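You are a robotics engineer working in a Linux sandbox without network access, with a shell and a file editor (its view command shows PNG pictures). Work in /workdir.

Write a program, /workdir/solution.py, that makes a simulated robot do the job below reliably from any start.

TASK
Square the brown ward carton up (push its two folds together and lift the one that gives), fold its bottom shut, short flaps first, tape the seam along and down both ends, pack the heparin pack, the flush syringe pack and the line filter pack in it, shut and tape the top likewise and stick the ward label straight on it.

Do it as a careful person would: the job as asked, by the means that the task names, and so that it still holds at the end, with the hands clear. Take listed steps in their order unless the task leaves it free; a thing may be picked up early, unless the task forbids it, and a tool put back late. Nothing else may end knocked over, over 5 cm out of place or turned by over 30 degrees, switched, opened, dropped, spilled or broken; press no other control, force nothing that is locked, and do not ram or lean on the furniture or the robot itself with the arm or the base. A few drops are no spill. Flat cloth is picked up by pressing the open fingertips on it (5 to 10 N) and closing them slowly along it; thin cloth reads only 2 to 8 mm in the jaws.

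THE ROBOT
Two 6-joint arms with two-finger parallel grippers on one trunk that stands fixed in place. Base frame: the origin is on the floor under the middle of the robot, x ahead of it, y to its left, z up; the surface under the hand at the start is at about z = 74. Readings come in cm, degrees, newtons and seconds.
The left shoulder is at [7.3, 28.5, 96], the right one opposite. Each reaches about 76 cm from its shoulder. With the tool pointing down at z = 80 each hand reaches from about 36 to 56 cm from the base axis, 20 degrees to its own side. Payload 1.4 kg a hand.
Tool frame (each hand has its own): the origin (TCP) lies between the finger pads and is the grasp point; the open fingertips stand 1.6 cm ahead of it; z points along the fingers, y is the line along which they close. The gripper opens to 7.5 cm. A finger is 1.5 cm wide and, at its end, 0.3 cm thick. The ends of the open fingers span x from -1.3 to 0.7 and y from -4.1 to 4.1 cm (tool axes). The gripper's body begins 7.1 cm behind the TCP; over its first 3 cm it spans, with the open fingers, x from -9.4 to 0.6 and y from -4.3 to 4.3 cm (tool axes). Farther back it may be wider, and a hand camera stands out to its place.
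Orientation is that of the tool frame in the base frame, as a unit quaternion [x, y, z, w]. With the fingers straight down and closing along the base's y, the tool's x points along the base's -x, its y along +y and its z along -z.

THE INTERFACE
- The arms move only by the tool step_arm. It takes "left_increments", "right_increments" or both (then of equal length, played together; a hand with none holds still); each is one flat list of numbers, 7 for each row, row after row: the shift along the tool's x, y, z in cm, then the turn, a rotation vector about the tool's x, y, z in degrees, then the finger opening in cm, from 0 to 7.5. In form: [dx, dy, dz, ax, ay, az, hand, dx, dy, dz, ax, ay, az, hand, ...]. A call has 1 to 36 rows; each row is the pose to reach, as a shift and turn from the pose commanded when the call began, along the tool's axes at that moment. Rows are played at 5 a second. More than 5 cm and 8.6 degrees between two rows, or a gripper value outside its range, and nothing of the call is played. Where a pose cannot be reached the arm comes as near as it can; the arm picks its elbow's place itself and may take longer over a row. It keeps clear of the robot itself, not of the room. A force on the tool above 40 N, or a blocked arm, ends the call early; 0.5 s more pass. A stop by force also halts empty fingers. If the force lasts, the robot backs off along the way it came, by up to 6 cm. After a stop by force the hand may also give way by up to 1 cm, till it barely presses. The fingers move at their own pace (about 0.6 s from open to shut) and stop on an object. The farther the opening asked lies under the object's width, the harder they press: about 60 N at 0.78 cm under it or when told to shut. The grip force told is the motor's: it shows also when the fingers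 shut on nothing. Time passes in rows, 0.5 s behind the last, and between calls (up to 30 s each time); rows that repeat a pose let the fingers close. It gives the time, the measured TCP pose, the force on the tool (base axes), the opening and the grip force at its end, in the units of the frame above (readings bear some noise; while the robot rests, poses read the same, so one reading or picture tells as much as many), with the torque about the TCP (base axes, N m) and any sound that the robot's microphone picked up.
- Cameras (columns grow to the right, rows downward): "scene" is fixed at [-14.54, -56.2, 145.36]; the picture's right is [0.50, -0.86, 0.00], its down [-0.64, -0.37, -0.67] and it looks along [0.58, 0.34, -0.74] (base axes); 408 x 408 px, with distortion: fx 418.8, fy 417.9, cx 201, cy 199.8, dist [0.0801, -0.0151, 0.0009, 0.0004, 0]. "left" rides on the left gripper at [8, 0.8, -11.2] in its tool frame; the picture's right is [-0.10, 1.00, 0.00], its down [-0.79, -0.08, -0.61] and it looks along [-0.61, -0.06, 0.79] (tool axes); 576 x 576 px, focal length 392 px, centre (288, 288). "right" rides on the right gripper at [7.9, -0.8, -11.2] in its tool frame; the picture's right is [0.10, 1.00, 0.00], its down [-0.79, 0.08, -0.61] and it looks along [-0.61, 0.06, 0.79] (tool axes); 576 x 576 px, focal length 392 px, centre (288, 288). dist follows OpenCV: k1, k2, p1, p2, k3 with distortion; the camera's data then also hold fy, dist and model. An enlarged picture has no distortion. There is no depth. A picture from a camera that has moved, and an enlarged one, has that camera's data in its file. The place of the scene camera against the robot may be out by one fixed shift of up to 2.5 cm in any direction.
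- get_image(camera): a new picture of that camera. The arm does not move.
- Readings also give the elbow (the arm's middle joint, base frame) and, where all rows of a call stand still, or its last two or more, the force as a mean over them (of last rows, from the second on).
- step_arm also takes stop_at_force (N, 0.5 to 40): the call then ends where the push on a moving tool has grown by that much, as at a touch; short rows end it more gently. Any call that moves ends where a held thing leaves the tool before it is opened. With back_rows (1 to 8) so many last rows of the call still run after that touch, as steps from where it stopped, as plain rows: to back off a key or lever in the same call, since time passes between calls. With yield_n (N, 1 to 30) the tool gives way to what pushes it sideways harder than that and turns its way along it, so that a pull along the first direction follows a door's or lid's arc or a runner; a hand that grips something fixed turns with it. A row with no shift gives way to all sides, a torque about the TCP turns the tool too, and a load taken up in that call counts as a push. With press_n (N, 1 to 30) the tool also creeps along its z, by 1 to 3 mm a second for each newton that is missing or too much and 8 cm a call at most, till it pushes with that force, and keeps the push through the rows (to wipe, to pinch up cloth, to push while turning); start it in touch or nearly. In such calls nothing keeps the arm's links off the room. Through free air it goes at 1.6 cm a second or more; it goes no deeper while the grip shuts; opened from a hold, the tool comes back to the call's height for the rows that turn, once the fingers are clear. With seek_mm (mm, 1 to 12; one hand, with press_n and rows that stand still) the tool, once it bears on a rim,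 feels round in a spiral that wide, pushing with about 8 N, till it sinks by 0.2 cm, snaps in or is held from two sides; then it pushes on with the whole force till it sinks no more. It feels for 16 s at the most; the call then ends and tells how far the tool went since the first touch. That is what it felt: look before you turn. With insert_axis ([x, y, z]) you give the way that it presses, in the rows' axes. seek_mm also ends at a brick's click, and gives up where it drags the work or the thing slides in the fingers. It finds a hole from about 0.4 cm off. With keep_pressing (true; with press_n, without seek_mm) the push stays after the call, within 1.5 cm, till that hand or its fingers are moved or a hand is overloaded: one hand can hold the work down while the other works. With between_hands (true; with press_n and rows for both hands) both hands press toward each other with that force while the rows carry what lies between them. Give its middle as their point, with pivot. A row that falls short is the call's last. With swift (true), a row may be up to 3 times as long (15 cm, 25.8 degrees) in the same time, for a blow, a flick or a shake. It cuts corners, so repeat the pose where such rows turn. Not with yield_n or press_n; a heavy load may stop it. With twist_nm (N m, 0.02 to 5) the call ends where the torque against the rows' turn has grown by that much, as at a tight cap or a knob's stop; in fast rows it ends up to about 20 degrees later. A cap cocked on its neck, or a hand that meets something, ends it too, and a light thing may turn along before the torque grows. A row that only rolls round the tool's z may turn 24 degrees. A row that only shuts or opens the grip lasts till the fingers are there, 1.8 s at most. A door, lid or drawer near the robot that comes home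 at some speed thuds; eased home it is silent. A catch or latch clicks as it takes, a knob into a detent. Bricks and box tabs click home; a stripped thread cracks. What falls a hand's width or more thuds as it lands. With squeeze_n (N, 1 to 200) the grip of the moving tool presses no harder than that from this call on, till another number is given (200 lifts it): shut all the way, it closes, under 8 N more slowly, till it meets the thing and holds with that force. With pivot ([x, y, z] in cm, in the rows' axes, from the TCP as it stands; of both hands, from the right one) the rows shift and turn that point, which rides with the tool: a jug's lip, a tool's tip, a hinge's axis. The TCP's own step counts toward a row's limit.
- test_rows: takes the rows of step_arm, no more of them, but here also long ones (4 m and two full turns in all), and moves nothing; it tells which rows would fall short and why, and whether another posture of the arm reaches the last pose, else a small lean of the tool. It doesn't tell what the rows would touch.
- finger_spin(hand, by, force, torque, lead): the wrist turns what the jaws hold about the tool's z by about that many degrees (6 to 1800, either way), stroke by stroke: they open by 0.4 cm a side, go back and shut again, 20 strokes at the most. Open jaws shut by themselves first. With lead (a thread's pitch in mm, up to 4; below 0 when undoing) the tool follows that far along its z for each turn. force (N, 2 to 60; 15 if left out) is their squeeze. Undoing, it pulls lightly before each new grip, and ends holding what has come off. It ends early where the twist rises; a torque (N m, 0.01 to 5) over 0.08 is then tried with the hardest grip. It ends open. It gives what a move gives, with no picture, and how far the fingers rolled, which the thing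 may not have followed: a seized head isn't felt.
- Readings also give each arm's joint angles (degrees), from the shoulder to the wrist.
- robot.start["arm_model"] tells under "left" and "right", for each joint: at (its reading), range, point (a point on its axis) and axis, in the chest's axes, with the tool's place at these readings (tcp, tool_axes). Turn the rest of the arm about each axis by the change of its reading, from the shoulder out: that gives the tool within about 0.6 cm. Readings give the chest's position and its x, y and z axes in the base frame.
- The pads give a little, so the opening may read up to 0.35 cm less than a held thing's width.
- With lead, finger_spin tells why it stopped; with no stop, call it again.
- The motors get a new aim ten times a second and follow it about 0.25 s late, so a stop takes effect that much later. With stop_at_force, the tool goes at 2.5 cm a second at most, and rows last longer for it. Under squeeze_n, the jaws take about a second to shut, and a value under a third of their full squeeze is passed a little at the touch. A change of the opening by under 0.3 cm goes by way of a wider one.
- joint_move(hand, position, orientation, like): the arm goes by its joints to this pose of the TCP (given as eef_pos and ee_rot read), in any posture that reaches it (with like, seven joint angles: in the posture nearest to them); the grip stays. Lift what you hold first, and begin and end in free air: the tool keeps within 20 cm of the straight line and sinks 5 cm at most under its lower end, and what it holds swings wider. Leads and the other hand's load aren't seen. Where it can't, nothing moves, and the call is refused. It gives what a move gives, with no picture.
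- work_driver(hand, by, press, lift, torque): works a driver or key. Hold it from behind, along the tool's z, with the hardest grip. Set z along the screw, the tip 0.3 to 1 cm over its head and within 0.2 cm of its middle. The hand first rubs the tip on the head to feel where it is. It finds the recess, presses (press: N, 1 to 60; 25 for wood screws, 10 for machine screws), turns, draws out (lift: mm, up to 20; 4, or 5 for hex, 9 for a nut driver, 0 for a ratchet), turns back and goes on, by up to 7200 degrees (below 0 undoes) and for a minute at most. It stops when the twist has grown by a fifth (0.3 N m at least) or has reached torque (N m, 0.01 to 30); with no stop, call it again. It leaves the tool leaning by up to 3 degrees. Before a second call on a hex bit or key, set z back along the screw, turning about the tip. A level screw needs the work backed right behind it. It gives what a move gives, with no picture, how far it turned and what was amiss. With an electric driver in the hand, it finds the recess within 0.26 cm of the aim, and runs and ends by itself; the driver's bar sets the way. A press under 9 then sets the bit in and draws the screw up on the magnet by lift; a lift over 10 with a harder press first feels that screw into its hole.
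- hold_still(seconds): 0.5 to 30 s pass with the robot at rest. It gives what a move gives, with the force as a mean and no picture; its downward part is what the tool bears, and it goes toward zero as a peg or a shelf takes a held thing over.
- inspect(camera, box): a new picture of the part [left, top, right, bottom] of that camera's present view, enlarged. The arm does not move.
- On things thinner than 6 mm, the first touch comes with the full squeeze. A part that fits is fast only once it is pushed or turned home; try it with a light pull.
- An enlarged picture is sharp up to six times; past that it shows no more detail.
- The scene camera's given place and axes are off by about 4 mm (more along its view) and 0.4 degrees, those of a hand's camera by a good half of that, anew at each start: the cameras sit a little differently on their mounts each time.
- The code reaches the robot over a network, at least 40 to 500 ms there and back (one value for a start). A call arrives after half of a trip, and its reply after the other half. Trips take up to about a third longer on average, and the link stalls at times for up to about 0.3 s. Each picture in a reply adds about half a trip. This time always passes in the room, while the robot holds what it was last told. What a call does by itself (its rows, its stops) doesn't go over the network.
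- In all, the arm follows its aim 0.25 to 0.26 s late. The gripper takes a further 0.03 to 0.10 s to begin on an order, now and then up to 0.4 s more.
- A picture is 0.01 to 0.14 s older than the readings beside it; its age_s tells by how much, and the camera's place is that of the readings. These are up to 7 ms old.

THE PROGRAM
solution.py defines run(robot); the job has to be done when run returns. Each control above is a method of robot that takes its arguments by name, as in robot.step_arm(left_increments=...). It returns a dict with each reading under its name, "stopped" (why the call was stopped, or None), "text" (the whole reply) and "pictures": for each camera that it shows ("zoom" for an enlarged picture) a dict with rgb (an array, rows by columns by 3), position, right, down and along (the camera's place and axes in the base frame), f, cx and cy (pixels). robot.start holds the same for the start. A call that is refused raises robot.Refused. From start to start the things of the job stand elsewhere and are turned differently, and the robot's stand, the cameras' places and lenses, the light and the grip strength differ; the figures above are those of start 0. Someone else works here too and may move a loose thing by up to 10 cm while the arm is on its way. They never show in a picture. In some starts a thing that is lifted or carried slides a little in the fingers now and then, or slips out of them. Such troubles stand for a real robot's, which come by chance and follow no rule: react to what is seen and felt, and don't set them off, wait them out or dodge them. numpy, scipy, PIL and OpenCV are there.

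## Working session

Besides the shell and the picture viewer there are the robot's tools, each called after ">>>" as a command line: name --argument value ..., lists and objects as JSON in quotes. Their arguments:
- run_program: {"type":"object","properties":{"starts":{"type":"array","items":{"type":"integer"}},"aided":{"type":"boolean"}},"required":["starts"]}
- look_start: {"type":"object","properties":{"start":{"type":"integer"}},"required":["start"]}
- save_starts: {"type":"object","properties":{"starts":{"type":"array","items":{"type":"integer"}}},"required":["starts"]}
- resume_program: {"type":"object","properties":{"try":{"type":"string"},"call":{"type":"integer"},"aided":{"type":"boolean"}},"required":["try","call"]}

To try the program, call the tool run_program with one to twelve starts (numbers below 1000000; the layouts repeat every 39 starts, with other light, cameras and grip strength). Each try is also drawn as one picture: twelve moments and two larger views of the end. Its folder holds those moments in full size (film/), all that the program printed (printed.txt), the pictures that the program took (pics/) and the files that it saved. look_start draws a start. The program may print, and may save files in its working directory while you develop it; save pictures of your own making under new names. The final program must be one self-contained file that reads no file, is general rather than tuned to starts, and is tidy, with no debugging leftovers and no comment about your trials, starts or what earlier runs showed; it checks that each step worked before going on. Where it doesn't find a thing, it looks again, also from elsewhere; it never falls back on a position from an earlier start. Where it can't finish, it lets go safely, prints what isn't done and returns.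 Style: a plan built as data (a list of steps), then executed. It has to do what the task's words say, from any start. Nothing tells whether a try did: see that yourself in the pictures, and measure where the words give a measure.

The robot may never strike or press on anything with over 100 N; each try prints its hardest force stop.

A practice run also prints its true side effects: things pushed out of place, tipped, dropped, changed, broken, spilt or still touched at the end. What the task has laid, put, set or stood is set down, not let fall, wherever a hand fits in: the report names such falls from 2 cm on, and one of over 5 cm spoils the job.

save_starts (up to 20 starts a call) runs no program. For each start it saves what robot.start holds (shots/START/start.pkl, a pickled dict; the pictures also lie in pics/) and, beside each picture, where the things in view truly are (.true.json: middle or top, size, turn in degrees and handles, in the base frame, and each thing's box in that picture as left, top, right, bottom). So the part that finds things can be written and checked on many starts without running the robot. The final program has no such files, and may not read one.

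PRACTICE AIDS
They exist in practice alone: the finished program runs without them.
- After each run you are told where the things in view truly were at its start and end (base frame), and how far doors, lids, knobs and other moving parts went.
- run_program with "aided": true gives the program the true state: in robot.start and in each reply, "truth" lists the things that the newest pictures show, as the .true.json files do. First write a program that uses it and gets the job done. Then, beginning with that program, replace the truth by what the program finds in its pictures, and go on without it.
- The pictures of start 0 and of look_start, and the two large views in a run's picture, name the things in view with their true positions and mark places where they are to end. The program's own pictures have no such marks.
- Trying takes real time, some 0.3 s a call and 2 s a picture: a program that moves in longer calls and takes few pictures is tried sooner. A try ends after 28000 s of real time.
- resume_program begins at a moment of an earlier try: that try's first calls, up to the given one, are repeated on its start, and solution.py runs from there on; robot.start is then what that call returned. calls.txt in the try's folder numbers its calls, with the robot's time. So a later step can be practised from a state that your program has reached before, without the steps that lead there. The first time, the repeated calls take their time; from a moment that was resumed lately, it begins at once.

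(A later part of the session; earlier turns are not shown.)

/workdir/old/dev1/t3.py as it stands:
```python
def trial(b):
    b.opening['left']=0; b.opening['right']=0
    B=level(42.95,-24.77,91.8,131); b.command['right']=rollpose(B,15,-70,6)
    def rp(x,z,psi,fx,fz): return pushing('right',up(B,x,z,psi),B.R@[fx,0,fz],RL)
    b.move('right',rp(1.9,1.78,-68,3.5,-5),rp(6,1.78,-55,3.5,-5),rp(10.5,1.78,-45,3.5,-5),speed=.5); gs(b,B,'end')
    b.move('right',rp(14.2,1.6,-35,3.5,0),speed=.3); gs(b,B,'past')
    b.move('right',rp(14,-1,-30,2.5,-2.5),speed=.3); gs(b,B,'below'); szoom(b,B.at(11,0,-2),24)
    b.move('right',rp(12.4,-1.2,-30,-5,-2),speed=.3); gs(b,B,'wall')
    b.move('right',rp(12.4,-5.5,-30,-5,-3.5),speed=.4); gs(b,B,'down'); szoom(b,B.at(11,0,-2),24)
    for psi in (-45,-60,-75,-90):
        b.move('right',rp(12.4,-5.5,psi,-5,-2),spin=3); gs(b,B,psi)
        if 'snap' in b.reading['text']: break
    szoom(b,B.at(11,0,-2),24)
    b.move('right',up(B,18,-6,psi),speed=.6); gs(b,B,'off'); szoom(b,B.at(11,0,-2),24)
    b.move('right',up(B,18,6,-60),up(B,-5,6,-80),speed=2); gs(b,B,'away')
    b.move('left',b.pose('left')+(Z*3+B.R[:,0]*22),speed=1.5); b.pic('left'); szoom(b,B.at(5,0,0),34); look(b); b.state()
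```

```bash
cd /workdir; cat src/j_tape.py
```

```text
# ---------------------------------------------------------------- the tape gun

GUN, GUN_WEIGHT, GUN_SAG, HANDLE = 'tape gun', 4.9, 2.0, 2.2
ROLLER, GUN_MIDDLE = np.array([14.15, -5, 2.9]), np.array([2.5, -0.5, 2.9])
# The gun lies nose away, but is worked with the hand the other way round: so it is first turned on the table.
TURNING_GRIPS = [(abs(lean) * 0.02 + abs(x + 7) * 0.1 + (s > 0), Pose([x, -1.75, 2.9], turn(Y * lean) @ axes(-Z, x=X * s)))
                 for x, most in ((-6, -12), (-7.5, 0), (-9, 10)) for lean in (-24, -12, 0, 10) for s in (-1, 1) if lean <= most]
WORKING_GRIP = Pose([-5, -1.75, 2.9], axes(heading(0, -65), x=X))
# The roller's way in the carton's frame: x, z, the nose's tilt, and the push along x and z.
TAPE_APPROACH = [(-11, 11, 76), (-16.5, 9, 86), (-16.5, 3, 90), (-16, -3, 90)]
TAPE_START = [(-14.2, -5.1, 90, 0, 0), (-12.4, -4.8, 90, 3, 1), (-12.4, -4.6, 90, 7, 1), (-12.4, -3.6, 90, 7, 1)]
TAPE_ON = [(-12.4, -2, 90, 6, 1), (-12.4, 0.2, 90, 5, 1), (-12.05, 1.2, 86, 4, -2), (-11.2, 1.6, 82, 2, -5), (-8, 1.6, 70, 2, -7),
           (-4, 1.6, 70, 2, -7), (-0.3, 1.6, 72, 2, -7)]
TAPE_OFF = [(3.5, 1.6, 65, 2, -7), (7, 1.6, 55, 2, -7), (10.5, 1.6, 45, 2, -7), (13.4, 1, 37, 2, 0), (13.1, -1, 33, 0.5, -1.5)]
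TAPE_DOWN = [(12.3, -1.3, 33, -4.5, -1.5), (12.3, -2.4, 33, -6, -2), (12.3, -3.5, 33, -6, -2), (12.3, -4.6, 33, -6, -2), (12.3, -4.7, 33, -7, -2)]
TAPE_CUT = [(13.2, -4.8, 45, 0, 0), (13.5, -4.8, 60, 0, 0), (15.3, -4.8, 75, 0, 0), (18, -5.5, 82, 0, 0), (20.5, -6, 85, 0, 0), (23, -6.5, 85, 0, 0),
            (25, -6.5, 87, 0, 0)]


class Taper(Folder):
    held = dropped = gun_start = None
    strips = ()

    def grip_keys(self, frame, grip):
        return [frame @ grip + Z * 0.4, frame @ grip @ Pose(Z * -7)]

    def hover(self, name, grip, opening):
        """Brings the right hand before a grip and looks at the thing from there. False, if it has been moved."""
        self.arrive('right', self.grip_keys(foot(self.places[name]), grip)[1], opening)
        return self.locate(name, 'right', self.look('right')) < 2.5

    def take(self, name, grip, opening, width, lift, squeeze=200, frame=None):
        """Shuts the right hand on a thing and lifts it a little. False, if it holds nothing of that width."""
        frame = frame or foot(self.places[name])
        goal = frame @ grip
        if max(np.divide(self.command['right'].gap(goal @ Pose(Z * -7)), (3, 20))) > 1:
            self.arrive('right', goal @ Pose(Z * -7), opening)
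        self.move('right', goal @ Pose(Z * -3.5), opening=opening, speed=2)
        self.settle('right', tries=1)
        self.move('right', goal, speed=1.2)
        more = self.grip('right', 0, squeeze) - width
        print('   take', name, round(more, 2))  #dev
        if not -0.7 < more < 0.4 + 3 * abs(grip.R[2, 1]):
            self.grip('right', opening)
            self.move('right', goal @ Pose(Z * -7), speed=2)
            return False
        self.held, self.lying, self.held_width = name, frame, width
        self.hold, self.load['right'] = grip, carried(grip.inverse(), BALLS[name])
        self.sag = GUN_SAG * (name == GUN)
        self.put(name, None)
        self.move('right', goal + lift, speed=1.2)
        self.keep_hold()
        return True

    def holds(self):
        return self.width('right') > self.held_width - 1.3

    def keep_hold(self):
        if not self.holds():
            raise Slip('the %s has slipped from the fingers' % self.held)

    def release(self):
        self.held, self.load['right'], self.sag = None, EMPTY, 0

    def lay(self, name, place, opening):
        goal = foot(place) @ self.hold
        if max(self.command['right'].gap(goal)) > 2:
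            self.travel('right', goal + Z * 5)
        self.move('right', goal + Z, goal, speed=0.8)
        self.grip('right', opening)
        self.release()
        self.put(name, place)
        self.move('right', goal @ Pose(Z * -7), speed=2)

    def turning_grip(self, *frames):
        astray = abs(wrap(frames[0].yaw - self.gun_home[2])) > 60
        grips = [(cost, grip) for cost, grip in TURNING_GRIPS if astray or grip.R[0, 0] < 0]
        _, grip, room, _ = self.best('right', grips, lambda grip: [pose for frame in frames for pose in self.grip_keys(frame, grip)],
                                     opening=5, skip=(GUN, 'table', 'arm'))
        return grip, room

    def turning_way(self, place):
        """The grip and the frames by which the gun is best swung round to this place, and the room that they leave."""
        fixed, start, best = Obstacles(self.things, (GUN,)), foot(self.places[GUN]), (-99, None, None)
        shift = np.r_[(place - self.places[GUN])[:2], 0]
        for delay, detour in product((1, 2, 0.5), sorted(product(range(-6, 7, 3), range(-6, 10, 3), [0]), key=np.linalg.norm)):
            frames = [Pose(start.p + shift * share + np.multiply(detour, abs(sin(180 * share)) ** 0.5), start.toward(foot(place), share ** delay).R)
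                      for share in np.linspace(0, 1, 9)]
            room = min(fixed.nearest(carried(frame, BALLS[GUN]))[0] for frame in frames) + 1
            if room > best[0]:
                grip, hand_room = self.turning_grip(*frames[::2])
                best = max(best, (min(room, hand_room), grip, frames), key=lambda way: way[0])
            if best[0] > 1.5:
                break
        return best

    def turn_gun(self, place):
        for _ in range(4):
            room, grip, frames = self.turning_way(place)
            if room < -0.5:
                raise Trouble('there is no room to turn the tape gun')
            if self.hover(GUN, grip, 5) and self.take(GUN, grip, 5, HANDLE, Z * 0.7):
                self.move('right', *[frame @ grip + Z * 0.7 for frame in frames[1:]], speed=1.5, spin=4)
                self.lay(GUN, place, 5)
                if self.locate(GUN, 'right', self.look('right')) < 2:
                    return
        raise Trouble('the tape gun could not be turned')

    def stage_gun(self):
        """Lays the gun where the working grip can be taken, out of the carton's way."""
        self.shift_until(GUN, lambda frame, slack: self.turning_grip(frame)[1] > 0.4 + 0.8 * slack, force=9)
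        here = self.places[GUN]
        self.gun_start = here if self.gun_start is None else self.gun_start
        fixed, gauge = Obstacles(self.things, (GUN,)), self.gauge('right', 4.5, (GUN, 'table', 'arm'))
        zone, places = self.claim(), []
        for shift in product(range(-10, 17, 2), range(-10, 17, 2), range(-10, 121, 10)):
            place = self.gun_start + shift
            frame = foot(place)
            room = gauge(self.grip_keys(frame, WORKING_GRIP), 0.5)[0]
            if room > 0.5:
                balls = carried(frame, BALLS[GUN])
                room = min(room, fixed.nearest(balls)[0], between(balls, zone) + 1, self.desk.margin(frame.at(HUB)) - 4,
                           Obstacles(TRUNK).nearest(balls + [0, 0, 4, 0])[0], 2)
                places += [(np.hypot(*(place - here)[:2]) * 0.05 + abs(shift[2]) * 0.005 - room, tuple(place))] * int(room > 0.3)
        best = -0.5, None
        for _, place in sorted(places)[:40]:
            best = max(best, (self.turning_way(place)[0] if any(place != here) else 2, place), key=lambda pair: pair[0])
            if best[0] > 0:
                break
        if best[1] is None:
            raise Trouble('there is no place to lay the tape gun ready')
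        self.gun_stage = np.array(best[1])
        print('   stage', self.gun_home.round(), self.gun_start.round(), self.gun_stage.round())  #dev
        if any(self.gun_stage != here):
            self.turn_gun(self.gun_stage)

    def return_gun(self):
        self.rest('left')
        self.locate(GUN, 'right')
        if np.linalg.norm((self.places[GUN] - self.gun_start) / (1, 1, 5)) > 2.5:
            self.turn_gun(self.gun_start)
        for _ in range(3):
            if np.hypot(*(self.places[GUN] - self.gun_home)[:2]) < 2.5:
                return
            here = foot(self.places[GUN])
            self.slide(GUN, [here.toward(foot(self.gun_home), share) for share in np.linspace(0, 1, 8)], 9)
        raise Trouble('the tape gun does not slide back to its place')

    def upright(self, x, z, tilt, y=0):
        """The right hand's pose for the roller at this place in the carton's frame."""
        R = np.column_stack([heading(180, -tilt), heading(180, 90 - tilt), Y])
        return self.carton.frame @ placing(np.array([x, y, z]), R, ROLLER) @ self.hold

    def bearing_on(self, pose, force):
        """The command that carries the gun at this pose and presses its roller on with this force."""
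        roller, middle, lift = self.hold.local(ROLLER), self.hold.local(GUN_MIDDLE), Z * GUN_WEIGHT
        return pushing('right', pose, force + lift, roller, cross(pose.R @ (middle - roller), lift) * 0.01)

    def check_gun(self):
        """The left hand looks how the gun lies in the right one, and where that puts it against the carton. True, if it is fit to work."""
        views = self.watch('left', self.carton.frame.at(0, 0, 7), 42, 35, OPEN)
        tool, height = self.pose('right'), self.carton.height

        def hold(values):
            return Pose(self.hold.p + values[:3], turn(values[3:]) @ self.hold.R)

        def gun(values):
            return [('tape', box) for colour, box in parts_of(GUN, tool @ hold(values).inverse()) if colour != 'red']

        cover, spread = Cover(views, ['tape']), np.array([1.2, 0.4, 1, 1.5, 6, 1.5])
        _, start = climb(lambda values: cover.sums(gun(values))[0] - 5 * ((values / spread) ** 2).sum(), np.zeros(6), spread, 3)
        fit = Fit(views, lambda values: gun(values[:6]) + Carton(values[6:], height).parts(), np.r_[np.zeros(6), self.carton.values],
                  np.r_[spread, 0.5, 0.5, 1.5, 1.5, 5, 5, 5, 5], self.calibration, start=np.r_[start, self.carton.values])
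        count, match = agreement(views, gun(fit.values[:6]), self.screens())
        print('   gun in hand', start, fit.values[:6], fit.doubt[:6], count, round(match, 2), (fit.values[6:] - self.carton.values)[:3], gun_miss(self, tool @ hold(fit.values[:6]).inverse(), fit.values[6:]))  #dev
        if count < 15 or match < 0.5 or abs(fit.values[4]) > 14:
            return False
        self.learn(fit)
        self.hold = (tool @ hold(fit.values[:6]).inverse()).inverse() @ self.pose('right')
        self.stand(Carton(fit.values[6:], height))
        return True

    def fetch_gun(self):
        for _ in range(4):
            self.rest('left')
            self.locate(GUN, 'right')
            if self.gauge('right', 4.5, (GUN, 'table'))(self.grip_keys(foot(self.places[GUN]), WORKING_GRIP))[0] < 0.2:
                self.stage_gun()
            if self.take(GUN, WORKING_GRIP, 4.5, HANDLE, Z * 4):
                self.travel('right', self.bearing_on(self.upright(-4, 9.5, 65), ZERO))
                self.keep_hold()
                if self.check_gun():
                    return
                self.lay(GUN, self.gun_stage, 4.5)
        raise Trouble('the tape gun could not be taken')

    def shut_flaps(self):
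        """The open left hand comes down on both long flaps and follows them till they lie flat. Returns its pose there."""
        frame = self.carton.frame

        def astride(fold):
            pose = frame @ placing(np.array([7, 0, 0.4 + FOLD_RADIUS * cos(fold) + 0.3 * sin(fold)]), pointing(180, 45), TIP)
            return pose, min(OPEN, 2 * (FLAP - FOLD_RADIUS * sin(fold) + 0.3 * cos(fold)))

        self.arrive('left', astride(25)[0] + Z * 2, OPEN)
        self.play({'left': [(pushing('left', astride(fold)[0], -Z * 20 * ramp(fold, 35, 70)), astride(fold)[1]) for fold in (25, *range(30, 91, 4), 90)]})
        peek(self, 'shut', frame.local(self.pose('left').at(TIP)))  #dev
        if abs(frame.local(self.pose('left').at(TIP))[2]) > 1.8:
            raise Trouble('the long flaps do not shut')
        self.stand(self.carton.folded(**dict.fromkeys(WALLS, 90)))
        return astride(90)[0]

    def roll_to(self, x, z, tilt, push_x, push_z):
        """Leads the roller to a place and takes out how it drifts wherever it does not press. Returns by how much it misses."""
        frame, force, text = self.carton.frame, np.array([push_x, 0, push_z]), ''
        with suppress(Trouble):
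            pose = self.upright(x + self.drift[0], z + self.drift[2], tilt, self.drift[1])
            text = self.move('right', self.bearing_on(pose, frame.R @ force), speed=0.5, spin=3, rows=3)
        self.keep_hold()
        miss = [x, 0, z] - frame.local(self.pose('right').at(self.hold.local(ROLLER)))
        self.drift += 0.6 * np.clip(miss, -0.8, 0.8) * (abs(force) < 3) * (force.any() or x < 0 or Y)
        self.sounds += re.findall(r'\b(?:rip|snap)\b', text)
        print(f' {x},{z}:', *miss.round(1), *re.findall(r'\b(?:rip|snap)\b', text), end=';')  #dev
        return miss

    def roll(self, way):
        """Rolls along the way, and returns what the tape sounded like."""
        self.sounds = []
        for step in way:
            miss = self.roll_to(*step)
            if way is TAPE_DOWN and miss[2] < -0.5:
                self.roll_to(13.6, step[1], 29, 0, -1.5)
                self.roll_to(*step)
            if way is TAPE_CUT and 'snap' in self.sounds:
                break
        return self.sounds

    def change_hold(self, astride):
        """The left hand gets out of the gun's way, and holds the carton down beside the seam instead. Returns its pose there."""
        axes, ahead = self.carton.frame.R, [self.upright(*step[:3]) for step in TAPE_OFF + TAPE_DOWN + TAPE_CUT]
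        gun = {'gun %d %d' % (i, k): box for i, pose in enumerate(ahead) for k, (_, box) in enumerate(parts_of(GUN, pose @ self.hold.inverse()))}
        for shift in ((1.5, -0.5, 0.7), (5, -1.5, 1.8)):
            with suppress(Trouble):
                self.move('left', astride + axes @ shift, speed=1)
        return self.hold_down('left', [(x, -5.7, 0.6) for x in (3, 6, 0, -3)], axes @ [2, 0, -22], skip=('flap',),
                              other=np.vstack([arm_balls('right', pose, 2) for pose in ahead]), extra=gun)

    def run_gun(self):
        """Lays one strip from the far wall over the seam to the near wall, and notes whether it took at the start and ran on unbroken."""
        self.move('right', *[self.bearing_on(self.upright(*step), ZERO) for step in TAPE_APPROACH], speed=2, spin=5)
        astride, self.drift = self.shut_flaps(), np.zeros(3)
        start, sounds = self.roll(TAPE_START), self.roll(TAPE_ON)
        peek(self, 'half')  #dev
        holder = self.change_hold(astride)
        sounds += self.roll(TAPE_OFF)
        self.roll(TAPE_DOWN)
        peek(self, 'down')  #dev
        self.roll(TAPE_CUT)
        self.strips += (start[-1:] == ['rip'] and 'snap' not in sounds,)
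        self.move('right', self.bearing_on(self.upright(21, -4, 85), ZERO), speed=1)
        self.let_go('left', holder)
        self.move('right', *[self.bearing_on(self.upright(*step), ZERO) for step in ((19, 4, 88, 4), (8, 7, 88, 7))], speed=2)
        self.rest('left')
        self.lay(GUN, self.gun_stage, 4.5)

    def taped(self, views, points):
        """Which of the points on the carton's middle plane show tape: a deeper orange than the card on both sides."""
        frame, marks = self.carton.frame, np.zeros(len(points), bool)
        for view in views:
            pixels = view.project(frame.at(points[:, None] + np.outer((-5.2, -0.6, 0.6, 5.2), Y)))
            orange = sample(view.orange, pixels)
            marks |= (sample(view.open, pixels).min(axis=1) > 0.9) & (orange[:, 1:3].min(axis=1) - orange[:, ::3].min(axis=1) > 0.25)
        return marks

    def tape_lies(self):
        """Whether the pictures show the flaps shut, and tape all along the seam and well down the near wall."""
        views = self.find_carton(self.carton.folded(inner=50, outer=50), loose=0)
        frame = self.carton.frame
        along = self.taped(views, np.outer(np.arange(-10, 10.1), X) + Z * 0.6)
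        views = self.watch('left', frame.at(9, 0, -2), 28, facing=frame.R[:, 0])
        self.stand(Carton(self.fit_carton(views, self.carton, 0).values, self.carton.height))
        down = self.taped(views, X * 11.2 - np.outer(np.arange(0.5, 10, 0.5), Z))
        print('   tape', *(''.join('.#'[int(k)] for k in marks) for marks in (along, down)))  #dev
        return min(self.carton.folds['inner'], self.carton.folds['outer']) > 80 and along.mean() > 0.9 and down[1:6].all()

    def tape(self):
        while not ((any(self.strips) or len(self.strips) > 1) and self.tape_lies()):
            if len(self.strips) > 2:
                raise Trouble('the tape does not lie along the seam and down the ends')
            self.straighten('site')
            self.fetch_gun()
            self.run_gun()
        self.strips = ()
```

View /workdir/runs/096_start52/film.png

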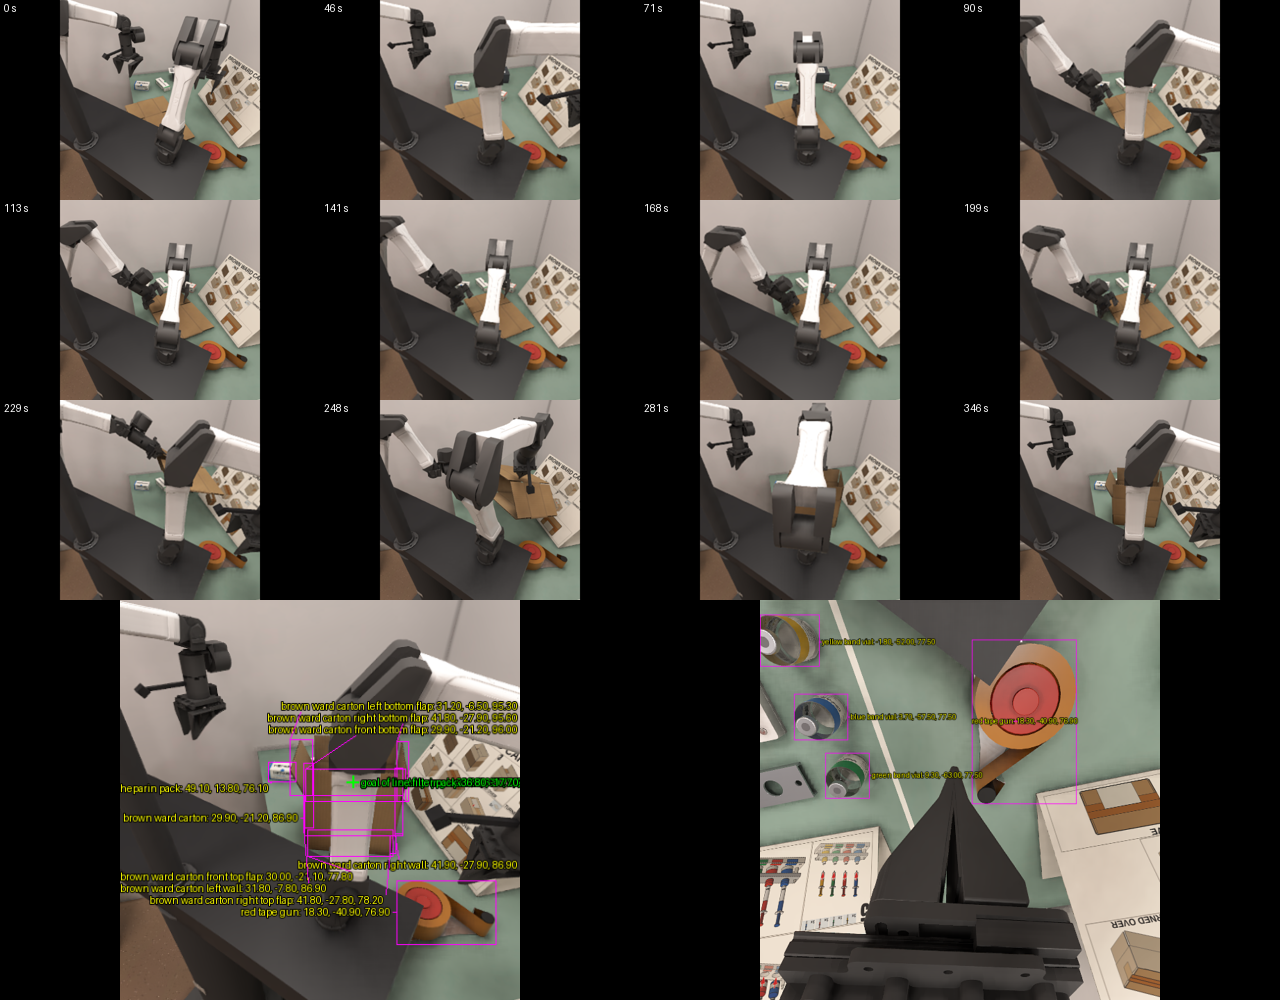

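```bash
cd /workdir; cat src/g_slide.py src/c_room.py; cat tmp/t3.py; grep -h "stage\|slide tape" runs/09[2-6]_start{13,52}/log.txt
```

```text
# ---------------------------------------------------------------- sliding things over the table under a fingertip

STEPS = [(i, j) for i in (-1, 0, 1) for j in (-1, 0, 1) if i or j]
SHIFTS = np.stack(np.meshgrid(*[np.arange(-33, 33.1, 1.5)] * 2, [0], indexing='ij'), axis=-1)[:, :, 0]
PRESS_SPOTS = {'flat carton': [(x, y, 1.1) for x in (-8, 0, 9) for y in (-4, 4)], 'tape gun': [HUB + heading(a) * 2.4 for a in range(0, 360, 90)],
               **{name: [np.array([s * (size[0] / 2 - 2.2), 0, size[2]]) for s in (0, -1, 1)] for name, (_, size) in PACKS.items()}}


class Slider(Scene):
    def slide_way(self, name, accept):
        """The frames along the easiest way to a place that is accepted."""
        start = foot(self.places[name])
        balls, obstacles = carried(start, BALLS[name]), Obstacles({**self.things, **(TRUNK if name in PACKS else {})}, (name,))
        gaps = np.array([obstacles.gaps((balls + np.insert(row, 3, 0, axis=1)[:, None]).reshape(-1, 4)).min(axis=0).reshape(len(row), -1).min(axis=1)
                         for row in SHIFTS])
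        spots = start.p + SHIFTS
        reach = np.min([np.linalg.norm(spots - shoulder(hand) * [1, 1, 0] - Z * TABLE, axis=2) for hand in SIDE], axis=0)
        toll = 1 + 12 * ramp(gaps, 2.5, 0) + 200 * ramp(gaps, 0, -4) + 500 * ((self.desk.margin(spots) < 4) | (reach > 69))
        cost, home = np.full(gaps.shape, np.inf), (len(gaps) // 2,) * 2
        cost[home] = 0
        for _ in range(70):
            around = np.pad(cost, 1, constant_values=np.inf)
            cost = np.min([cost] + [np.roll(around, step, (0, 1))[1:-1, 1:-1] + toll * np.hypot(*step) for step in STEPS], axis=0)
        for cell in zip(*np.unravel_index(np.argsort(cost, axis=None), cost.shape)):
            if cost[cell] < 450 and (gaps[cell] > 1.5 or cell == home) and accept(start + SHIFTS[cell]):
                cells = [cell]
                while cells[-1] != home:
                    cells.append(min((tuple(np.clip(np.add(cells[-1], step), 0, len(cost) - 1)) for step in STEPS), key=cost.__getitem__))
                shifts = np.array([SHIFTS[cell] for cell in cells[::-1]])
                shifts[1:-1] = (shifts[:-2] + shifts[1:-1] + shifts[2:]) / 3
                return [start + shift for shift in shifts]
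        return None

    def slide_poses(self, frames, choice):
        spot, R = choice
        return [placing(frame.at(spot), frame.R @ frames[0].R.T @ R, TIP) for frame in frames]

    def slide_choice(self, name, frames, **options):
        """The hand, and its spot on the thing and its axes, that suit this way best; and the room they leave."""
        flat, results = name == 'flat carton', []
        keys = [frames[k] for k in sorted({0, len(frames) // 3, 2 * len(frames) // 3, len(frames) - 1})]
        for hand in SIDE:
            point = frames[len(frames) // 2].p
            if flat:
                ways = postures(hand, point, (-40, -20, 0, 20, 40), (55, 70)) + postures(hand, point, (0,), (90,), range(-90, 91, 30))
            else:
                ways = postures(hand, point, (-36, -18, 0, 18, 36), (48, 54, 66, 80, 95), (-90, -45, 0, 45, 90), 66)
            # A wide thing follows best when it is pressed at its front; a pack, which may tip, in its middle.
            costs = [0.4 * abs(spot[0]) if name in PACKS else 0.04 * (frames[0].at(spot) - frames[-1].at(spot)) @ frames[0].R @ unit(spot)
                     for spot in PRESS_SPOTS[name]]
            choices = [(cost + more, (spot, R)) for cost, R in ways for more, spot in zip(costs, PRESS_SPOTS[name])]
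            results.append((*self.best(hand, choices, lambda choice: [pose + Z * 0.5 for pose in self.slide_poses(keys, choice)], enough=1.8,
                                       opening=OPEN * flat, skip=(name, 'table')[:1 + flat], other=self.resting(OTHER[hand]), **options), hand))
        _, choice, room, _, hand = max(results, key=lambda result: result[0])
        return hand, choice, room

    def slide(self, name, frames, force):
        """Slides a thing along the frames and finds it anew. Stops short where no hand can follow."""
        hand, choice, room = self.slide_choice(name, frames)
        while room < 0.3 and len(frames) > 4:
            frames = frames[:len(frames) * 2 // 3]
            hand, choice, room = self.slide_choice(name, frames)
        if room < 0.1:
            raise Trouble('no hand gets at the ' + name)
        print('   slide', name, hand, frames[0].p[:2], frames[-1].p[:2], round(frames[-1].yaw - frames[0].yaw), 'room', round(room, 1))  #dev
        self.rest(OTHER[hand])
        back = Z * 3 - choice[1][:, 2] * 3
        self.arrive(hand, self.slide_poses(frames, choice)[0] + back, OPEN * (name == 'flat carton'))
        seen = self.command[hand]
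        if self.locate(name, hand, self.look(hand)) > 2.5:
            return
        found = foot(self.places[name])
        error = found.at(choice[0]) - frames[0].at(choice[0])
        poses = [pose + error * (1 - k / len(frames)) for k, pose in enumerate(self.slide_poses(frames, choice))]
        if self.command[hand].gap(seen)[0] > 3:
            self.travel(hand, poses[0] + back)
        self.move(hand, poses[0] + Z * 1.8, speed=2)
        self.settle(hand, tries=1)
        sink = self.touch(hand, poses[0] + Z * 0.8, -Z) - 0.8
        ahead = [ZERO] + [unit(b.p - a.p + 1e-6) for a, b in zip(poses, poses[1:])]
        self.move(hand, *[pushing(hand, pose - Z * sink, (way * 0.35 - Z) * force) for pose, way in zip(poses, ahead)], speed=1.2, spin=3, rows=2)
        self.move(hand, poses[-1] + Z * 1.5, poses[-1] + back, speed=1.5)
        self.put(name, (*frames[-1].p[:2], self.places[name][2] + wrap(frames[-1].yaw - frames[0].yaw)))
        self.locate(name, hand, self.look(hand))

    def shift_until(self, name, accept, force=7):
        """Slides a thing until its place is accepted; accept(frame, slack) is asked with more slack for a place yet to be reached."""
        for _ in range(5):
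            if accept(foot(self.places[name]), 0):
                return
            frames = self.slide_way(name, lambda frame: accept(frame, 1))
            if not frames:
                raise Trouble('there is no way to slide the ' + name)
            self.slide(name, frames, force)
        raise Trouble('the %s does not slide where it should' % name)


# ---------------------------------------------------------------- keeping clear of things

def pointing(azimuth, pitch, roll=0):
    """Tool axes for fingers that point this far below the horizon; without roll the camera hangs under them."""
    return axes(heading(azimuth, -pitch), x=heading(azimuth, -pitch - 90)) @ turn(Z * roll)


def radial(hand, point):
    return bearing(point - shoulder(hand))


def post(hand, azimuth, reach, height, pitch, roll=0):
    return Pose(shoulder(hand) * [1, 1, 0] + heading(azimuth) * reach + Z * height, pointing(azimuth, pitch, roll))


def postures(hand, point, swings, pitches, rolls=(0,), pitch=None):
    """Tool axes for work at a point, each with a cost for how far it is from the plainest."""
    pitch = np.mean(pitches) if pitch is None else pitch
    return [(abs(a) * 0.008 + abs(p - pitch) * 0.015 + abs(r) * 0.004, pointing(radial(hand, point) + a, p, r))
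            for a, p, r in product(swings, pitches, rolls)]


EMPTY = np.zeros((0, 4))


class Mover(Arms):
    """Chooses postures and ways that keep clear of the boxes in self.things."""

    def __init__(self, robot):
        super().__init__(robot)
        self.things, self.load, self.sag = {}, {hand: EMPTY for hand in SIDE}, 0

    def home(self, hand):
        """Where a hand rests: drawn in, and turned as far to its own side as the room allows."""
        poses = [post(hand, azimuth, 20, 98, 96) for azimuth in ((-10, -24, -38) if hand == 'left' else (-60,))]
        wall = self.things.get('left wall')
        return next((pose for pose in poses if wall and Obstacles({'wall': wall}).nearest(arm_balls(hand, pose, OPEN))[0] > 6), poses[-1])

    def resting(self, hand):
        return arm_balls(hand, self.home(hand), OPEN)

    def balls(self, hand, pose=None, opening=None, q=None):
        pose, opening = pose or self.command[hand], self.opening[hand] if opening is None else opening
        opening = self.width(hand) if len(self.load[hand]) else opening
        return np.vstack([arm_balls(hand, pose, opening, q), carried(pose - Z * self.sag, self.load[hand])])

    def gauge(self, hand, opening=None, skip=(), other=None, extra=(), apart=1):
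        """A function that gives the least clearance (cm) of the arm at some poses, and what limits it.

        Five degrees to a joint's end count as 1 cm, and so do 2.5 cm to the other arm beyond what they are to keep apart."""
        obstacles = Obstacles({**TRUNK, **self.things, **dict(extra), 'table': Box(Pose(Z * (TABLE - 10)), (400, 400, 20))}, skip)
        other = self.balls(OTHER[hand]) if other is None else other

        def room(poses, floor=-99):
            angles, least = [], (99, '')
            for pose in poses:
                q, margin = inverse(hand, pose)
                angles.append(q)
                least = min(least, (margin / 5, 'reach'))
                if least[0] <= floor:
                    return least
            for pose, q in zip(poses, angles):
                balls = self.balls(hand, pose, opening, q)
                least = min(least, obstacles.nearest(balls), (99 if 'arm' in skip else (between(balls, other) - apart) / 2.5, 'arm'))
                if least[0] <= floor:
                    break
            return least
        return room

    def best(self, hand, choices, poses, enough=2.5, **options):
        """Of (cost, choice) pairs the one whose poses have the most room for their cost: (score, choice, room, limit)."""
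        best, gauge = (-99, None, -99, 'reach'), self.gauge(hand, **options)
        for cost, choice in sorted(choices, key=lambda pair: pair[0]):
            if enough - cost <= best[0]:
                break
            room, limit = gauge(poses(choice), best[0] + cost)
            score = min(room, enough, 4 * room - 1.5) - cost
            if score > best[0]:
                best = score, choice, room, limit
        return best

    def too_close(self, hand, poses, opening):
        """Asks the robot about poses near the other arm. If it refuses them, returns the gap that they leave."""
        opening, other = self.opening[hand] if opening is None else opening, self.balls(OTHER[hand])
        gaps = [between(arm_balls(hand, pose, opening), other) for pose in poses]
        rows = [(self.for_motors(hand, pose), opening) for pose, gap in zip(poses, gaps) if gap < 9]
        if rows and 'other arm' in self.call('test_rows', **{hand + '_increments': self.increments(hand, rows[::1 + len(rows) // 36])})['text']:
            return max(min(gaps), 0.1)
        return None

    def choose(self, hand, choices, poses, **options):
        apart = 1
        for _ in range(6):
            _, choice, room, limit = self.best(hand, choices, poses, apart=apart, **options)
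            if room < 0.1:
                break
            refused = 'other' not in options and 'arm' not in options.get('skip', ()) and self.too_close(hand, poses(choice), options.get('opening'))
            if not refused:
                return choice
            apart = refused + 0.5
        raise Trouble('no room for the %s hand (%s)' % (hand, limit))

    def route(self, hand, goal, opening=None, skip=()):
        """A path to the goal that keeps clear of everything."""
        start, opening = self.command[hand], self.opening[hand] if opening is None else opening
        gauge = self.gauge(hand, opening, skip)
        ends = [(pose.p, gauge([pose])[0] - 0.3) for pose in (start, goal)]
        want = np.clip(min(room for _, room in ends), 1.2, 2.5)

        def clearance(poses, floor):
            """Near its ends a way may be as tight as they are."""
            least = 99
            for pose in poses:
                room = gauge([pose])[0]
                if room < min(there + 0.2 * max(0, np.linalg.norm(pose.p - end) - 2) for end, there in ends):
                    least = min(least, room)
                if least <= floor:
                    break
            return least

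        def raised(pose, up, back):
            return pose + (Z * up - pose.R[:, 2] * back)

        lifts = [(0, 0), (5, 0), (0, 6), (6, 6), (12, 0), (12, 8), (20, 6)]
        ways = [(sum(a) + sum(b), [raised(p, *lift) for p, lift in ((start, a), (goal, b)) if any(lift)]) for a in lifts for b in lifts]
        ways = [way for _, way in sorted(ways, key=lambda pair: pair[0])]
        middle = (inverse(hand, start)[0] + inverse(hand, goal)[0]) / 2
        spread = np.random.default_rng(0).normal(size=(150, 6)) * [20, 25, 25, 25, 20, 30]
        for k, q in enumerate(np.clip(middle + spread, LIMITS[:, 0] + 15, LIMITS[:, 1] - 15)):
            way = ways[k % 25]
            ways.append(way[:1] + [forward(hand, q)[0]] + way[1:])
        best, score = None, 0.3
        for way in ways:
            if clearance(way, score) <= score:
                continue
            try:
                path = self.swing(hand, *way, goal, opening=opening)
            except Trouble:
                continue
            room = clearance([pose for pose, _ in path], score)
            if room > score and not self.too_close(hand, [pose for pose, _ in path], opening):
                best, score = path, room
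            if score >= want:
                break
        if best is None:
            raise Trouble('no free way for the %s hand (%s)' % (hand, gauge([start, goal])[1]))
        return [(start, opening)] * (5 if opening < self.opening[hand] - 1 else 0) + best

    def travel(self, hand, goal, opening=None, skip=()):
        self.lag[hand] = Pose()
        self.take_stock(hand)
        if max(self.command[hand].gap(goal)) < 0.5 and opening in (None, self.opening[hand]):
            return
        self.play({hand: self.route(hand, goal, opening, skip)})

    def arrive(self, hand, goal, opening=None, skip=()):
        self.travel(hand, goal, opening, skip)
        self.settle(hand)

    def rest(self, *hands):
        for hand in hands:
            self.travel(hand, self.home(hand))
import sys,glob; sys.argv=['x']
exec(open('/workdir/dev/dry.py').read().split("verbose=")[0])
def real(run,k,cls=None):
    global n; n=int(run.split('start')[1])%39
    f=Fake(n if n in LAY else 2); j=f.job=(cls or Job)(f); F=glob.glob(f'runs/{run}/state_*_{k}.pkl')[0]
    restore(j,base64.b64encode(open(F,'rb').read())); f.P=dict(j.sent); f.g=dict(j.opening); j.reading=f.reply(); return j
def show(j,hand,path,skip=()):
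    W=Obstacles({**TRUNK,**j.things,'table':Box(Pose(Z*(TABLE-10)),(400,400,20))},skip)
    for i,(P,o) in enumerate(path):
        B=j.balls(hand,P,o); G=W.gaps(B); a,b=np.unravel_index(G.argmin(),G.shape)
        print(i+1,P.p.round(1),inverse(hand,P)[0].round(),round(G.min(),1),W.names[a],b,B[b].round(1))
   slide tape gun right [ 19.28 -40.87] [ 23.78 -46.87] 0 room 1.8
   touch 0.2 0.24   touch 0.5 0.41   touch 0.8 0.57   touch 1.1 0.6   stage [ 19. -41. -43.] [ 24. -47. -42.] [ 34. -43.  48.]
== 2 stage_gun #120 71s cpu 40 
TROUBLE 156 Trouble ['stage_gun:1873', 'shift_until:1327']
TROUBLE 162 Trouble ['stage_gun:1873', 'shift_until:1327']
TROUBLE 168 Trouble ['stage_gun:1873', 'shift_until:1327']
TROUBLE 174 Trouble ['stage_gun:1873', 'shift_until:1327']
TROUBLE 180 Trouble ['stage_gun:1873', 'shift_until:1327']
```

```bash
cd /workdir; cat src/b_driver.py; sed -n 1,166p src/f_scene.py
```

```text
# ---------------------------------------------------------------- moving the arms

class Trouble(Exception):
    """A step did not go as planned."""


class Slip(Trouble):
    """What was between the fingers has left them."""


def insist(move, *arguments, **options):
    """Repeats a move that was stopped only because what the fingers touched gave way."""
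    for _ in range(3):
        with suppress(Slip):
            return move(*arguments, **options)
    return move(*arguments, **options)


class Calibration:
    """How far each arm truly stands from its readings: six joints, the camera's mount (turn, shift) and the arm's foot."""
    PART = {'left': slice(0, 15), 'right': slice(15, 30)}
    AT_FIRST = np.tile([1.5, 1, 1, 2.5, 2.5, 2.5] + [0.3] * 3 + [0.25] * 3 + [0.3] * 3, 2)
    DRIFT = np.tile([0.06] * 3 + [0.15] * 3 + [0] * 6 + [0.04] * 3, 2)
    EACH_VIEW = np.array([0.35] * 3 + [0.15] * 3)

    def __init__(self):
        self.offset, self.doubt = np.zeros(30), np.diag(self.AT_FIRST ** 2)

    def true(self, hand, pose, sign=1):
        """The true pose for one that is read; with sign -1, the other way round."""
        offset, q = sign * self.offset[self.PART[hand]], inverse(hand, pose)[0]
        read, true = forward(hand, q)[0], forward(hand, q + offset[:6])[0]
        return Pose(pose.p + true.p - read.p + offset[12:], true.R @ read.R.T @ pose.R)

    def mount(self, hand, given):
        offset = self.offset[self.PART[hand]]
        return Pose(given.p + offset[9:12], turn(offset[6:9]) @ given.R)

    def slopes(self, hand, tool, camera):
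        """How each offset turns a camera about the tool's point, and shifts it."""
        lever = np.radians([cross(axis, tool.p - camera.p) for axis in tool.R.T]).T
        none, slopes = np.zeros((3, 3)), np.zeros((6, 30))
        slopes[:, self.PART[hand]] = np.hstack([np.roll(jacobian(hand, inverse(hand, tool)[0]), 3, axis=0),
                                                np.block([[tool.R, none, none], [lever, tool.R, np.eye(3)]])])
        return slopes


class Arms:
    """Plays paths of (pose, opening) on the robot and keeps track of what was commanded. All poses are true ones."""
    setbacks = 0  # how often the present step has gone wrong

    def __init__(self, robot):
        self.robot, self.reading, self.calibration = robot, robot.start, Calibration()
        self.sent = {hand: self.read(hand) for hand in SIDE}
        self.command, self.lag = dict(self.sent), {hand: Pose() for hand in SIDE}
        self.opening = {hand: min(OPEN, self.width(hand) + 0.1) for hand in SIDE}

    def read(self, hand):
        return Pose(self.reading[hand + '_eef_pos'], forward(hand, np.delete(self.reading[hand + '_joint angles'], 2))[0].R)

    def pose(self, hand):
        return self.calibration.true(hand, self.read(hand))

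    def width(self, hand):
        return self.reading[hand + '_gripper_width']

    def call(self, name, **arguments):
        reply = getattr(self.robot, name)(**arguments)
        if 'left_eef_pos' in reply:
            self.reading = reply
        return reply

    def for_motors(self, hand, pose):
        lag = self.lag[hand]
        pose = self.calibration.true(hand, Pose(pose.p + lag.p, lag.R @ pose.R), -1)
        q, margin = inverse(hand, pose)
        if margin < -12:
            raise Trouble('the %s hand does not reach that far' % hand)
        return pose if margin > 1 else forward(hand, np.clip(q, LIMITS[:, 0] + 1, LIMITS[:, 1] - 1))[0]

    def take_stock(self, hand):
        """Works out anew which true pose the motors have been sent to."""
        pose, lag = self.calibration.true(hand, self.sent[hand]), self.lag[hand]
        self.command[hand] = Pose(pose.p - lag.p, lag.R.T @ pose.R)

    def rows(self, paths):
        """The paths for the motors, at equal length and in steps that one row can take; short ones where the arms are close."""
        rows, last = {hand: [] for hand in paths}, dict(self.sent)
        for k in range(max(map(len, paths.values()))):
            step = {hand: path[min(k, len(path) - 1)] for hand, path in paths.items()}
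            ahead = {**last, **{hand: self.for_motors(hand, pose) for hand, (pose, _) in step.items()}}
            close = between(*(arm_balls(hand, ahead[hand], OPEN) for hand in SIDE)) < 8
            count = 1 + int(max((np.array(last[hand].gap(ahead[hand])) / ((1.6, 5.2) if close else (4.7, 8.2))).max() for hand in step))
            for hand, (_, opening) in step.items():
                rows[hand] += [(last[hand].toward(ahead[hand], (n + 1) / count), opening) for n in range(count)]
            last = ahead
        return rows

    def increments(self, hand, rows):
        sent = self.sent[hand]
        return [round(float(number), 4) for pose, opening in rows for number in (*sent.local(pose.p), *turn_vector(sent.R.T @ pose.R), opening)]

    def play(self, paths, **options):
        """Plays one path for each named hand, together. Returns what was said of it."""
        rows, text = self.rows(paths), ''
        for first in range(0, max(map(len, rows.values())), 36):
            parts = {hand: path[first:first + 36] for hand, path in rows.items()}
            reply = self.call('step_arm', **options, **{hand + '_increments': self.increments(hand, part) for hand, part in parts.items()})
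            text += reply['text']
            short = [line for line in reply['text'].splitlines() if 'out of reach' in line]
            for hand, part in parts.items():
                self.sent[hand], self.opening[hand] = part[-1]
                if reply['stopped'] or any(line.startswith(hand) for line in short):
                    self.sent[hand], self.lag[hand] = self.read(hand), Pose()
                self.take_stock(hand)
            if reply['stopped'] or short:
                raise (Slip if 'left the tool' in reply['text'] else Trouble)(reply['stopped'] or short[0])
        self.command.update({hand: path[-1][0] for hand, path in paths.items()})
        return text

    def line(self, hand, *goals, opening=None, speed=3.0, spin=7.0, rows=1):
        """A path of straight pieces from the commanded pose through the goals."""
        path, start = [], self.command[hand]
        opening = self.opening[hand] if opening is None else opening
        for goal in goals:
            length, angle = start.gap(goal)
            count = int(np.ceil(max(rows, length / speed, angle / spin)))
            path += [(start.toward(goal, (k + 1) / count), opening) for k in range(count)]
            start = goal
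        return path

    def swing(self, hand, *goals, opening=None):
        """A path through the goals along which the joints turn evenly."""
        path, start = [], self.command[hand]
        opening = self.opening[hand] if opening is None else opening
        for goal in goals:
            q0, q1 = inverse(hand, start)[0], inverse(hand, goal)[0]
            count = 1
            while True:
                poses = [start] + [forward(hand, q0 + (q1 - q0) * k / count)[0] for k in range(1, count)] + [goal]
                worst = max(max(a.gap(b)[0] / 4.2, a.gap(b)[1] / 7.8) for a, b in zip(poses, poses[1:]))
                if worst <= 1:
                    break
                if count > 150:
                    raise Trouble('no smooth way for the %s hand' % hand)
                count = int(np.ceil(count * worst))
            path += [(pose, opening) for pose in poses[1:]]
            start = goal
        return path

    def move(self, hand, *goals, opening=None, speed=3.0, spin=7.0, rows=1, **options):
        return self.play({hand: self.line(hand, *goals, opening=opening, speed=speed, spin=spin, rows=rows)}, **options)

    def grip(self, hand, opening, squeeze=200):
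        self.play({hand: [(self.command[hand], opening)] * 4}, squeeze_n=squeeze)
        return self.width(hand)

    def settle(self, *hands, within=0.15, tries=2):
        """Takes out what the soft joints lag behind the command."""
        for _ in range(tries):
            if all(max(np.array(self.pose(hand).gap(self.command[hand])) / (1, 10)) < within for hand in hands):
                break
            for hand in hands:
                now, goal, lag = self.pose(hand), self.command[hand], self.lag[hand]
                self.lag[hand] = Pose(lag.p + goal.p - now.p, goal.R @ now.R.T @ lag.R)
            self.play({hand: self.line(hand, self.command[hand]) for hand in hands})

    def touch(self, hand, pose, way, at=TIP):
        """Feels along the way for a surface that is expected at this pose. Returns how much farther on it lies."""
        before, idle = (self.pose(hand).at(at) - pose.at(at)) @ way, None
        for depth in np.arange(0.2, 3, 0.3):
            self.move(hand, pose + way * depth, speed=0.5)
            reached = (self.pose(hand).at(at) - pose.at(at)) @ way
            push = -np.dot(self.reading[hand + '_ft_force'], way)
            idle = push if idle is None else idle
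            print('   touch', round(depth, 1), round(reached, 2), round(push), end='')  #dev
            if depth - reached > (0.3 if reached < before + 0.13 else 0.55) or push > idle + 18:
                return reached + 0.1
            before = reached
        raise Trouble('the %s hand felt nothing where it should have touched' % hand)


# ---------------------------------------------------------------- keeping track of things

POSTS = [('right', -68, 19, 98, 98, 0), ('left', -32, 34, 106, 70, 0), ('right', -25, 21, 100, 92, 25), ('right', 15, 26, 104, 78, -25),
         ('right', 12, 32, 110, 62, 0), ('right', -55, 24, 103, 80, 0), ('left', -52, 34, 107, 70, 20), ('left', -60, 26, 102, 86, -20)]
MORE_POSTS = [('left', 0, 22, 99, 94, 0), ('left', -15, 27, 104, 76, 0), ('left', 5, 27, 104, 76, 0), ('left', -30, 26, 100, 92, 0),
              ('left', 25, 27, 104, 76, 0), ('left', -40, 42, 106, 62, 0), ('right', -90, 22, 100, 90, 0), ('right', -40, 30, 104, 76, 0),
              ('right', 0, 40, 104, 66, 0)]


class Scene(Eyes):
    def __init__(self, robot):
        super().__init__(robot)
        self.places, self.desk, self.carton, self.other_shapes = {}, None, None, ()

    def put(self, name, place):
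        """Notes where a thing lies on the table; None, if it no longer does."""
        self.places.pop(name, None)
        self.things = {key: box for key, box in self.things.items() if not key.startswith(name)}
        if place is not None:
            self.places[name] = np.array((*place.p[:2], place.yaw) if isinstance(place, Pose) else place, float)
            self.things.update({'%s %d' % (name, k): box for k, (_, box) in enumerate(parts_of(name, place))})

    def stand(self, carton):
        self.carton, self.other_shapes = carton, ()
        self.things = {key: box for key, box in self.things.items() if not key.startswith('carton')}
        if carton:
            self.things.update(carton.boxes())

    def screens(self):
        return list(self.carton.boxes().values()) if self.carton else []

    def spot(self, views, name):
        """Looks for a thing in the pictures, on this job's part of the table."""
        def allowed(point):
            point = [point[0], point[1], TABLE]
            near = name not in self.places or np.hypot(*(self.places[name][:2] - point[:2])) < 26
            return near and self.desk.margin(point) > -2 and (name not in PACKS or self.desk.frame.local(point)[1] > self.desk.border + 15)

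        if name in PACKS:
            others = [box for other, place in self.places.items() if other in (*PACKS, 'tape gun') and other != name for _, box in parts_of(other, place)]
            views = [view.without(others) for view in views]
        found = search(views, name, allowed, self.places.get(name), self.screens())
        if not found or found[1] < (0.72 if name in PACKS else 0.68):
            return None
        period = 360 if name in ('tape gun', 'ward label') else 180
        usual = self.places[name][2] if name in self.places else self.desk.yaw + 90
        return np.r_[found[0][:2], usual + wrap(found[0][2] - usual, period)]

    def refine(self, views, fresh):
        """Fits all things to the pictures, starting from these fresh places. False, if the pictures do not bear those out."""
        guess = {**self.places, **fresh}

        def model(values):
            return [part for name, place in zip(guess, values.reshape(-1, 3)) for part in parts_of(name, place)]

        spread = [(3, 3, 10) if name in fresh else (1, 1, 3) for name in guess]
        fit = Fit(views, model, np.ravel(list(guess.values())), np.ravel(spread), self.calibration, screens=self.screens())
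        places, doubts = (dict(zip(guess, numbers.reshape(-1, 3))) for numbers in (fit.values, fit.doubt))
        for name in fresh:
            others = [box for other in places if other != name for _, box in parts_of(other, places[other]) if type(box) is Box]
            count, share = agreement(views, parts_of(name, places[name]), self.screens() + others)
            if count < 12 or share < 0.45 or doubts[name][2] > 5:
                return False
        self.learn(fit)
        for name, place in places.items():
            self.put(name, place)
        return True

    def survey(self):
        self.things, views = {'what may stand on the table': Box(Pose([50, 0, 80]), (200, 200, 12))}, []
        for hand, *numbers in POSTS:
            self.travel(hand, post(hand, *numbers), 0)
            views += self.look(hand)
        more = list(MORE_POSTS)
        while not self.map_table(views):
            free = [(hand, *numbers) for hand, *numbers in more if self.gauge(hand)([post(hand, *numbers)])[0] > 1]
            if not free:
                raise Trouble('could not find: ' + ', '.join(name for name in SHAPES if name not in self.places))
            for hand, *numbers in free[:2]:
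                more.remove((hand, *numbers))
                self.travel(hand, post(hand, *numbers))
                views += self.look(hand)
        self.gun_home = self.places['tape gun']

    def map_table(self, views):
        """Finds the table and all the things in the pictures; True, if none is missing."""
        found = search(views, 'flat carton', lambda point: True)
        if not found:
            return False
        fit = Fit(views, lambda place: parts_of('flat carton', place), found[0], (5, 5, 10), self.calibration, (40, 28, 18, 10, 6, 4, 3))
        self.desk, self.places = Desk(views, fit.values), {}
        self.things.update(self.desk.boxes)
        views = [view.without(self.desk.boxes.values()) for view in views]
        self.places['flat carton'] = np.r_[fit.values[:2], self.desk.yaw + 90 + wrap(fit.values[2] - self.desk.yaw - 90, 180)]
        for name in ['tape gun', 'ward label', *PACKS, *PACKS]:
            self.places.pop(name, None)
            place = self.spot(views, name)
            if place is not None:
                self.places[name] = place
            elif name not in PACKS:
                return False
            if name == 'tape gun':
                self.desk.border = self.desk.frame.local(carried(foot(place), BALLS[name])[:, :3])[:, 1].min() - 7
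        if len(self.places) < len(SHAPES):
            return False
        self.things = {**self.desk.boxes, 'other work': Box(self.desk.frame @ Pose([60, self.desk.border - 30, 0]), (200, 60, 18))}
        return self.refine(views, dict(self.places))

    def middle(self, name):
        return foot(self.places[name]).at(Z * MARKS[name][1])

    def locate(self, name, hand, views=()):
        """Finds a thing anew: in these pictures, else by looking for it from farther and farther off. Returns how far it has moved."""
        before, views = self.places[name], list(views)
        for eye, distance in [(None, 0)] * bool(views) + [(hand, 34), (hand, 50), (OTHER[hand], 50), (hand, 62), (OTHER[hand], 62)]:
            if eye:
                if eye != hand:
                    self.rest(hand)
                with suppress(Trouble):
                    views += self.watch(eye, self.middle(name), distance + 10 * (name == 'flat carton'))
                if eye != hand:
                    self.rest(eye)
            latest = [view.without(self.desk.boxes.values()) for view in views[-2:]]
            place = self.spot(latest, name) if latest else None
            if place is not None and self.refine(latest, {name: place}):
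                return max(np.hypot(*(self.places[name] - before)[:2]), abs(self.places[name][2] - before[2]) / 6)
        raise Trouble('the %s is nowhere to be seen' % name)

    def fit_carton(self, views, carton, loose):
        """Fits a standing carton to the pictures; loose is how far its flaps may be from where they are expected."""
        guess, spread = carton.values, np.array([5, 5, 15, 1 + loose] + [0.5 + loose] * 4)
        screens = [box for name in self.places for _, box in parts_of(name, self.places[name]) if type(box) is Box]
        cover = Cover(views, ['card'], screens=screens)

        def model(values):
            return Carton(values, carton.height).parts()

        def covered(values):
            return cover.sums(model(values))[0] - 40 * (((values - guess) / spread) ** 2).sum()

        starts = guess + np.outer((0, -15, 15), np.eye(8)[2])
        _, values = max((climb(covered, start, (3, 3, 10, 0, 0, 0, 0, 0), 2) for start in starts), key=lambda pair: pair[0])
        fit = Fit(views, model, guess, spread, self.calibration, screens=screens, start=climb(covered, values, spread / 3, 2)[1])
        print('   carton', fit.values.round(1), fit.count, round(fit.match, 2), carton_miss(fit.values))  #dev
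        return fit

    def find_carton(self, *others, loose=4):
        """Looks at the standing carton with both hands, and from other places if that is not enough.

        Others are further shapes that it may have, if a flap did not go as it should. Returns the views."""
        views, self.other_shapes = [], self.other_shapes + others
        for distance, pitch in ((44, 55), (36, 75), (52, 35)):
            for hand in SIDE:
                views += self.watch(hand, self.carton.frame.at(0, 0, -1), distance, pitch)
            fits = []
            for carton in (self.carton, *self.other_shapes):
                if not fits or fits[0][0].match < 0.9:
                    fits.append((self.fit_carton(views[-4:], carton, loose), carton.height))
            fit, height = max(fits, key=lambda pair: pair[0].match)
            if fit.count > 50 and fit.match > 0.72 and max(fit.doubt[:3] / (1, 1, 2.5)) < 1:
                self.learn(fit)
                self.stand(Carton(fit.values, height))
                return views
        raise Trouble('the carton is not standing where it was')
```

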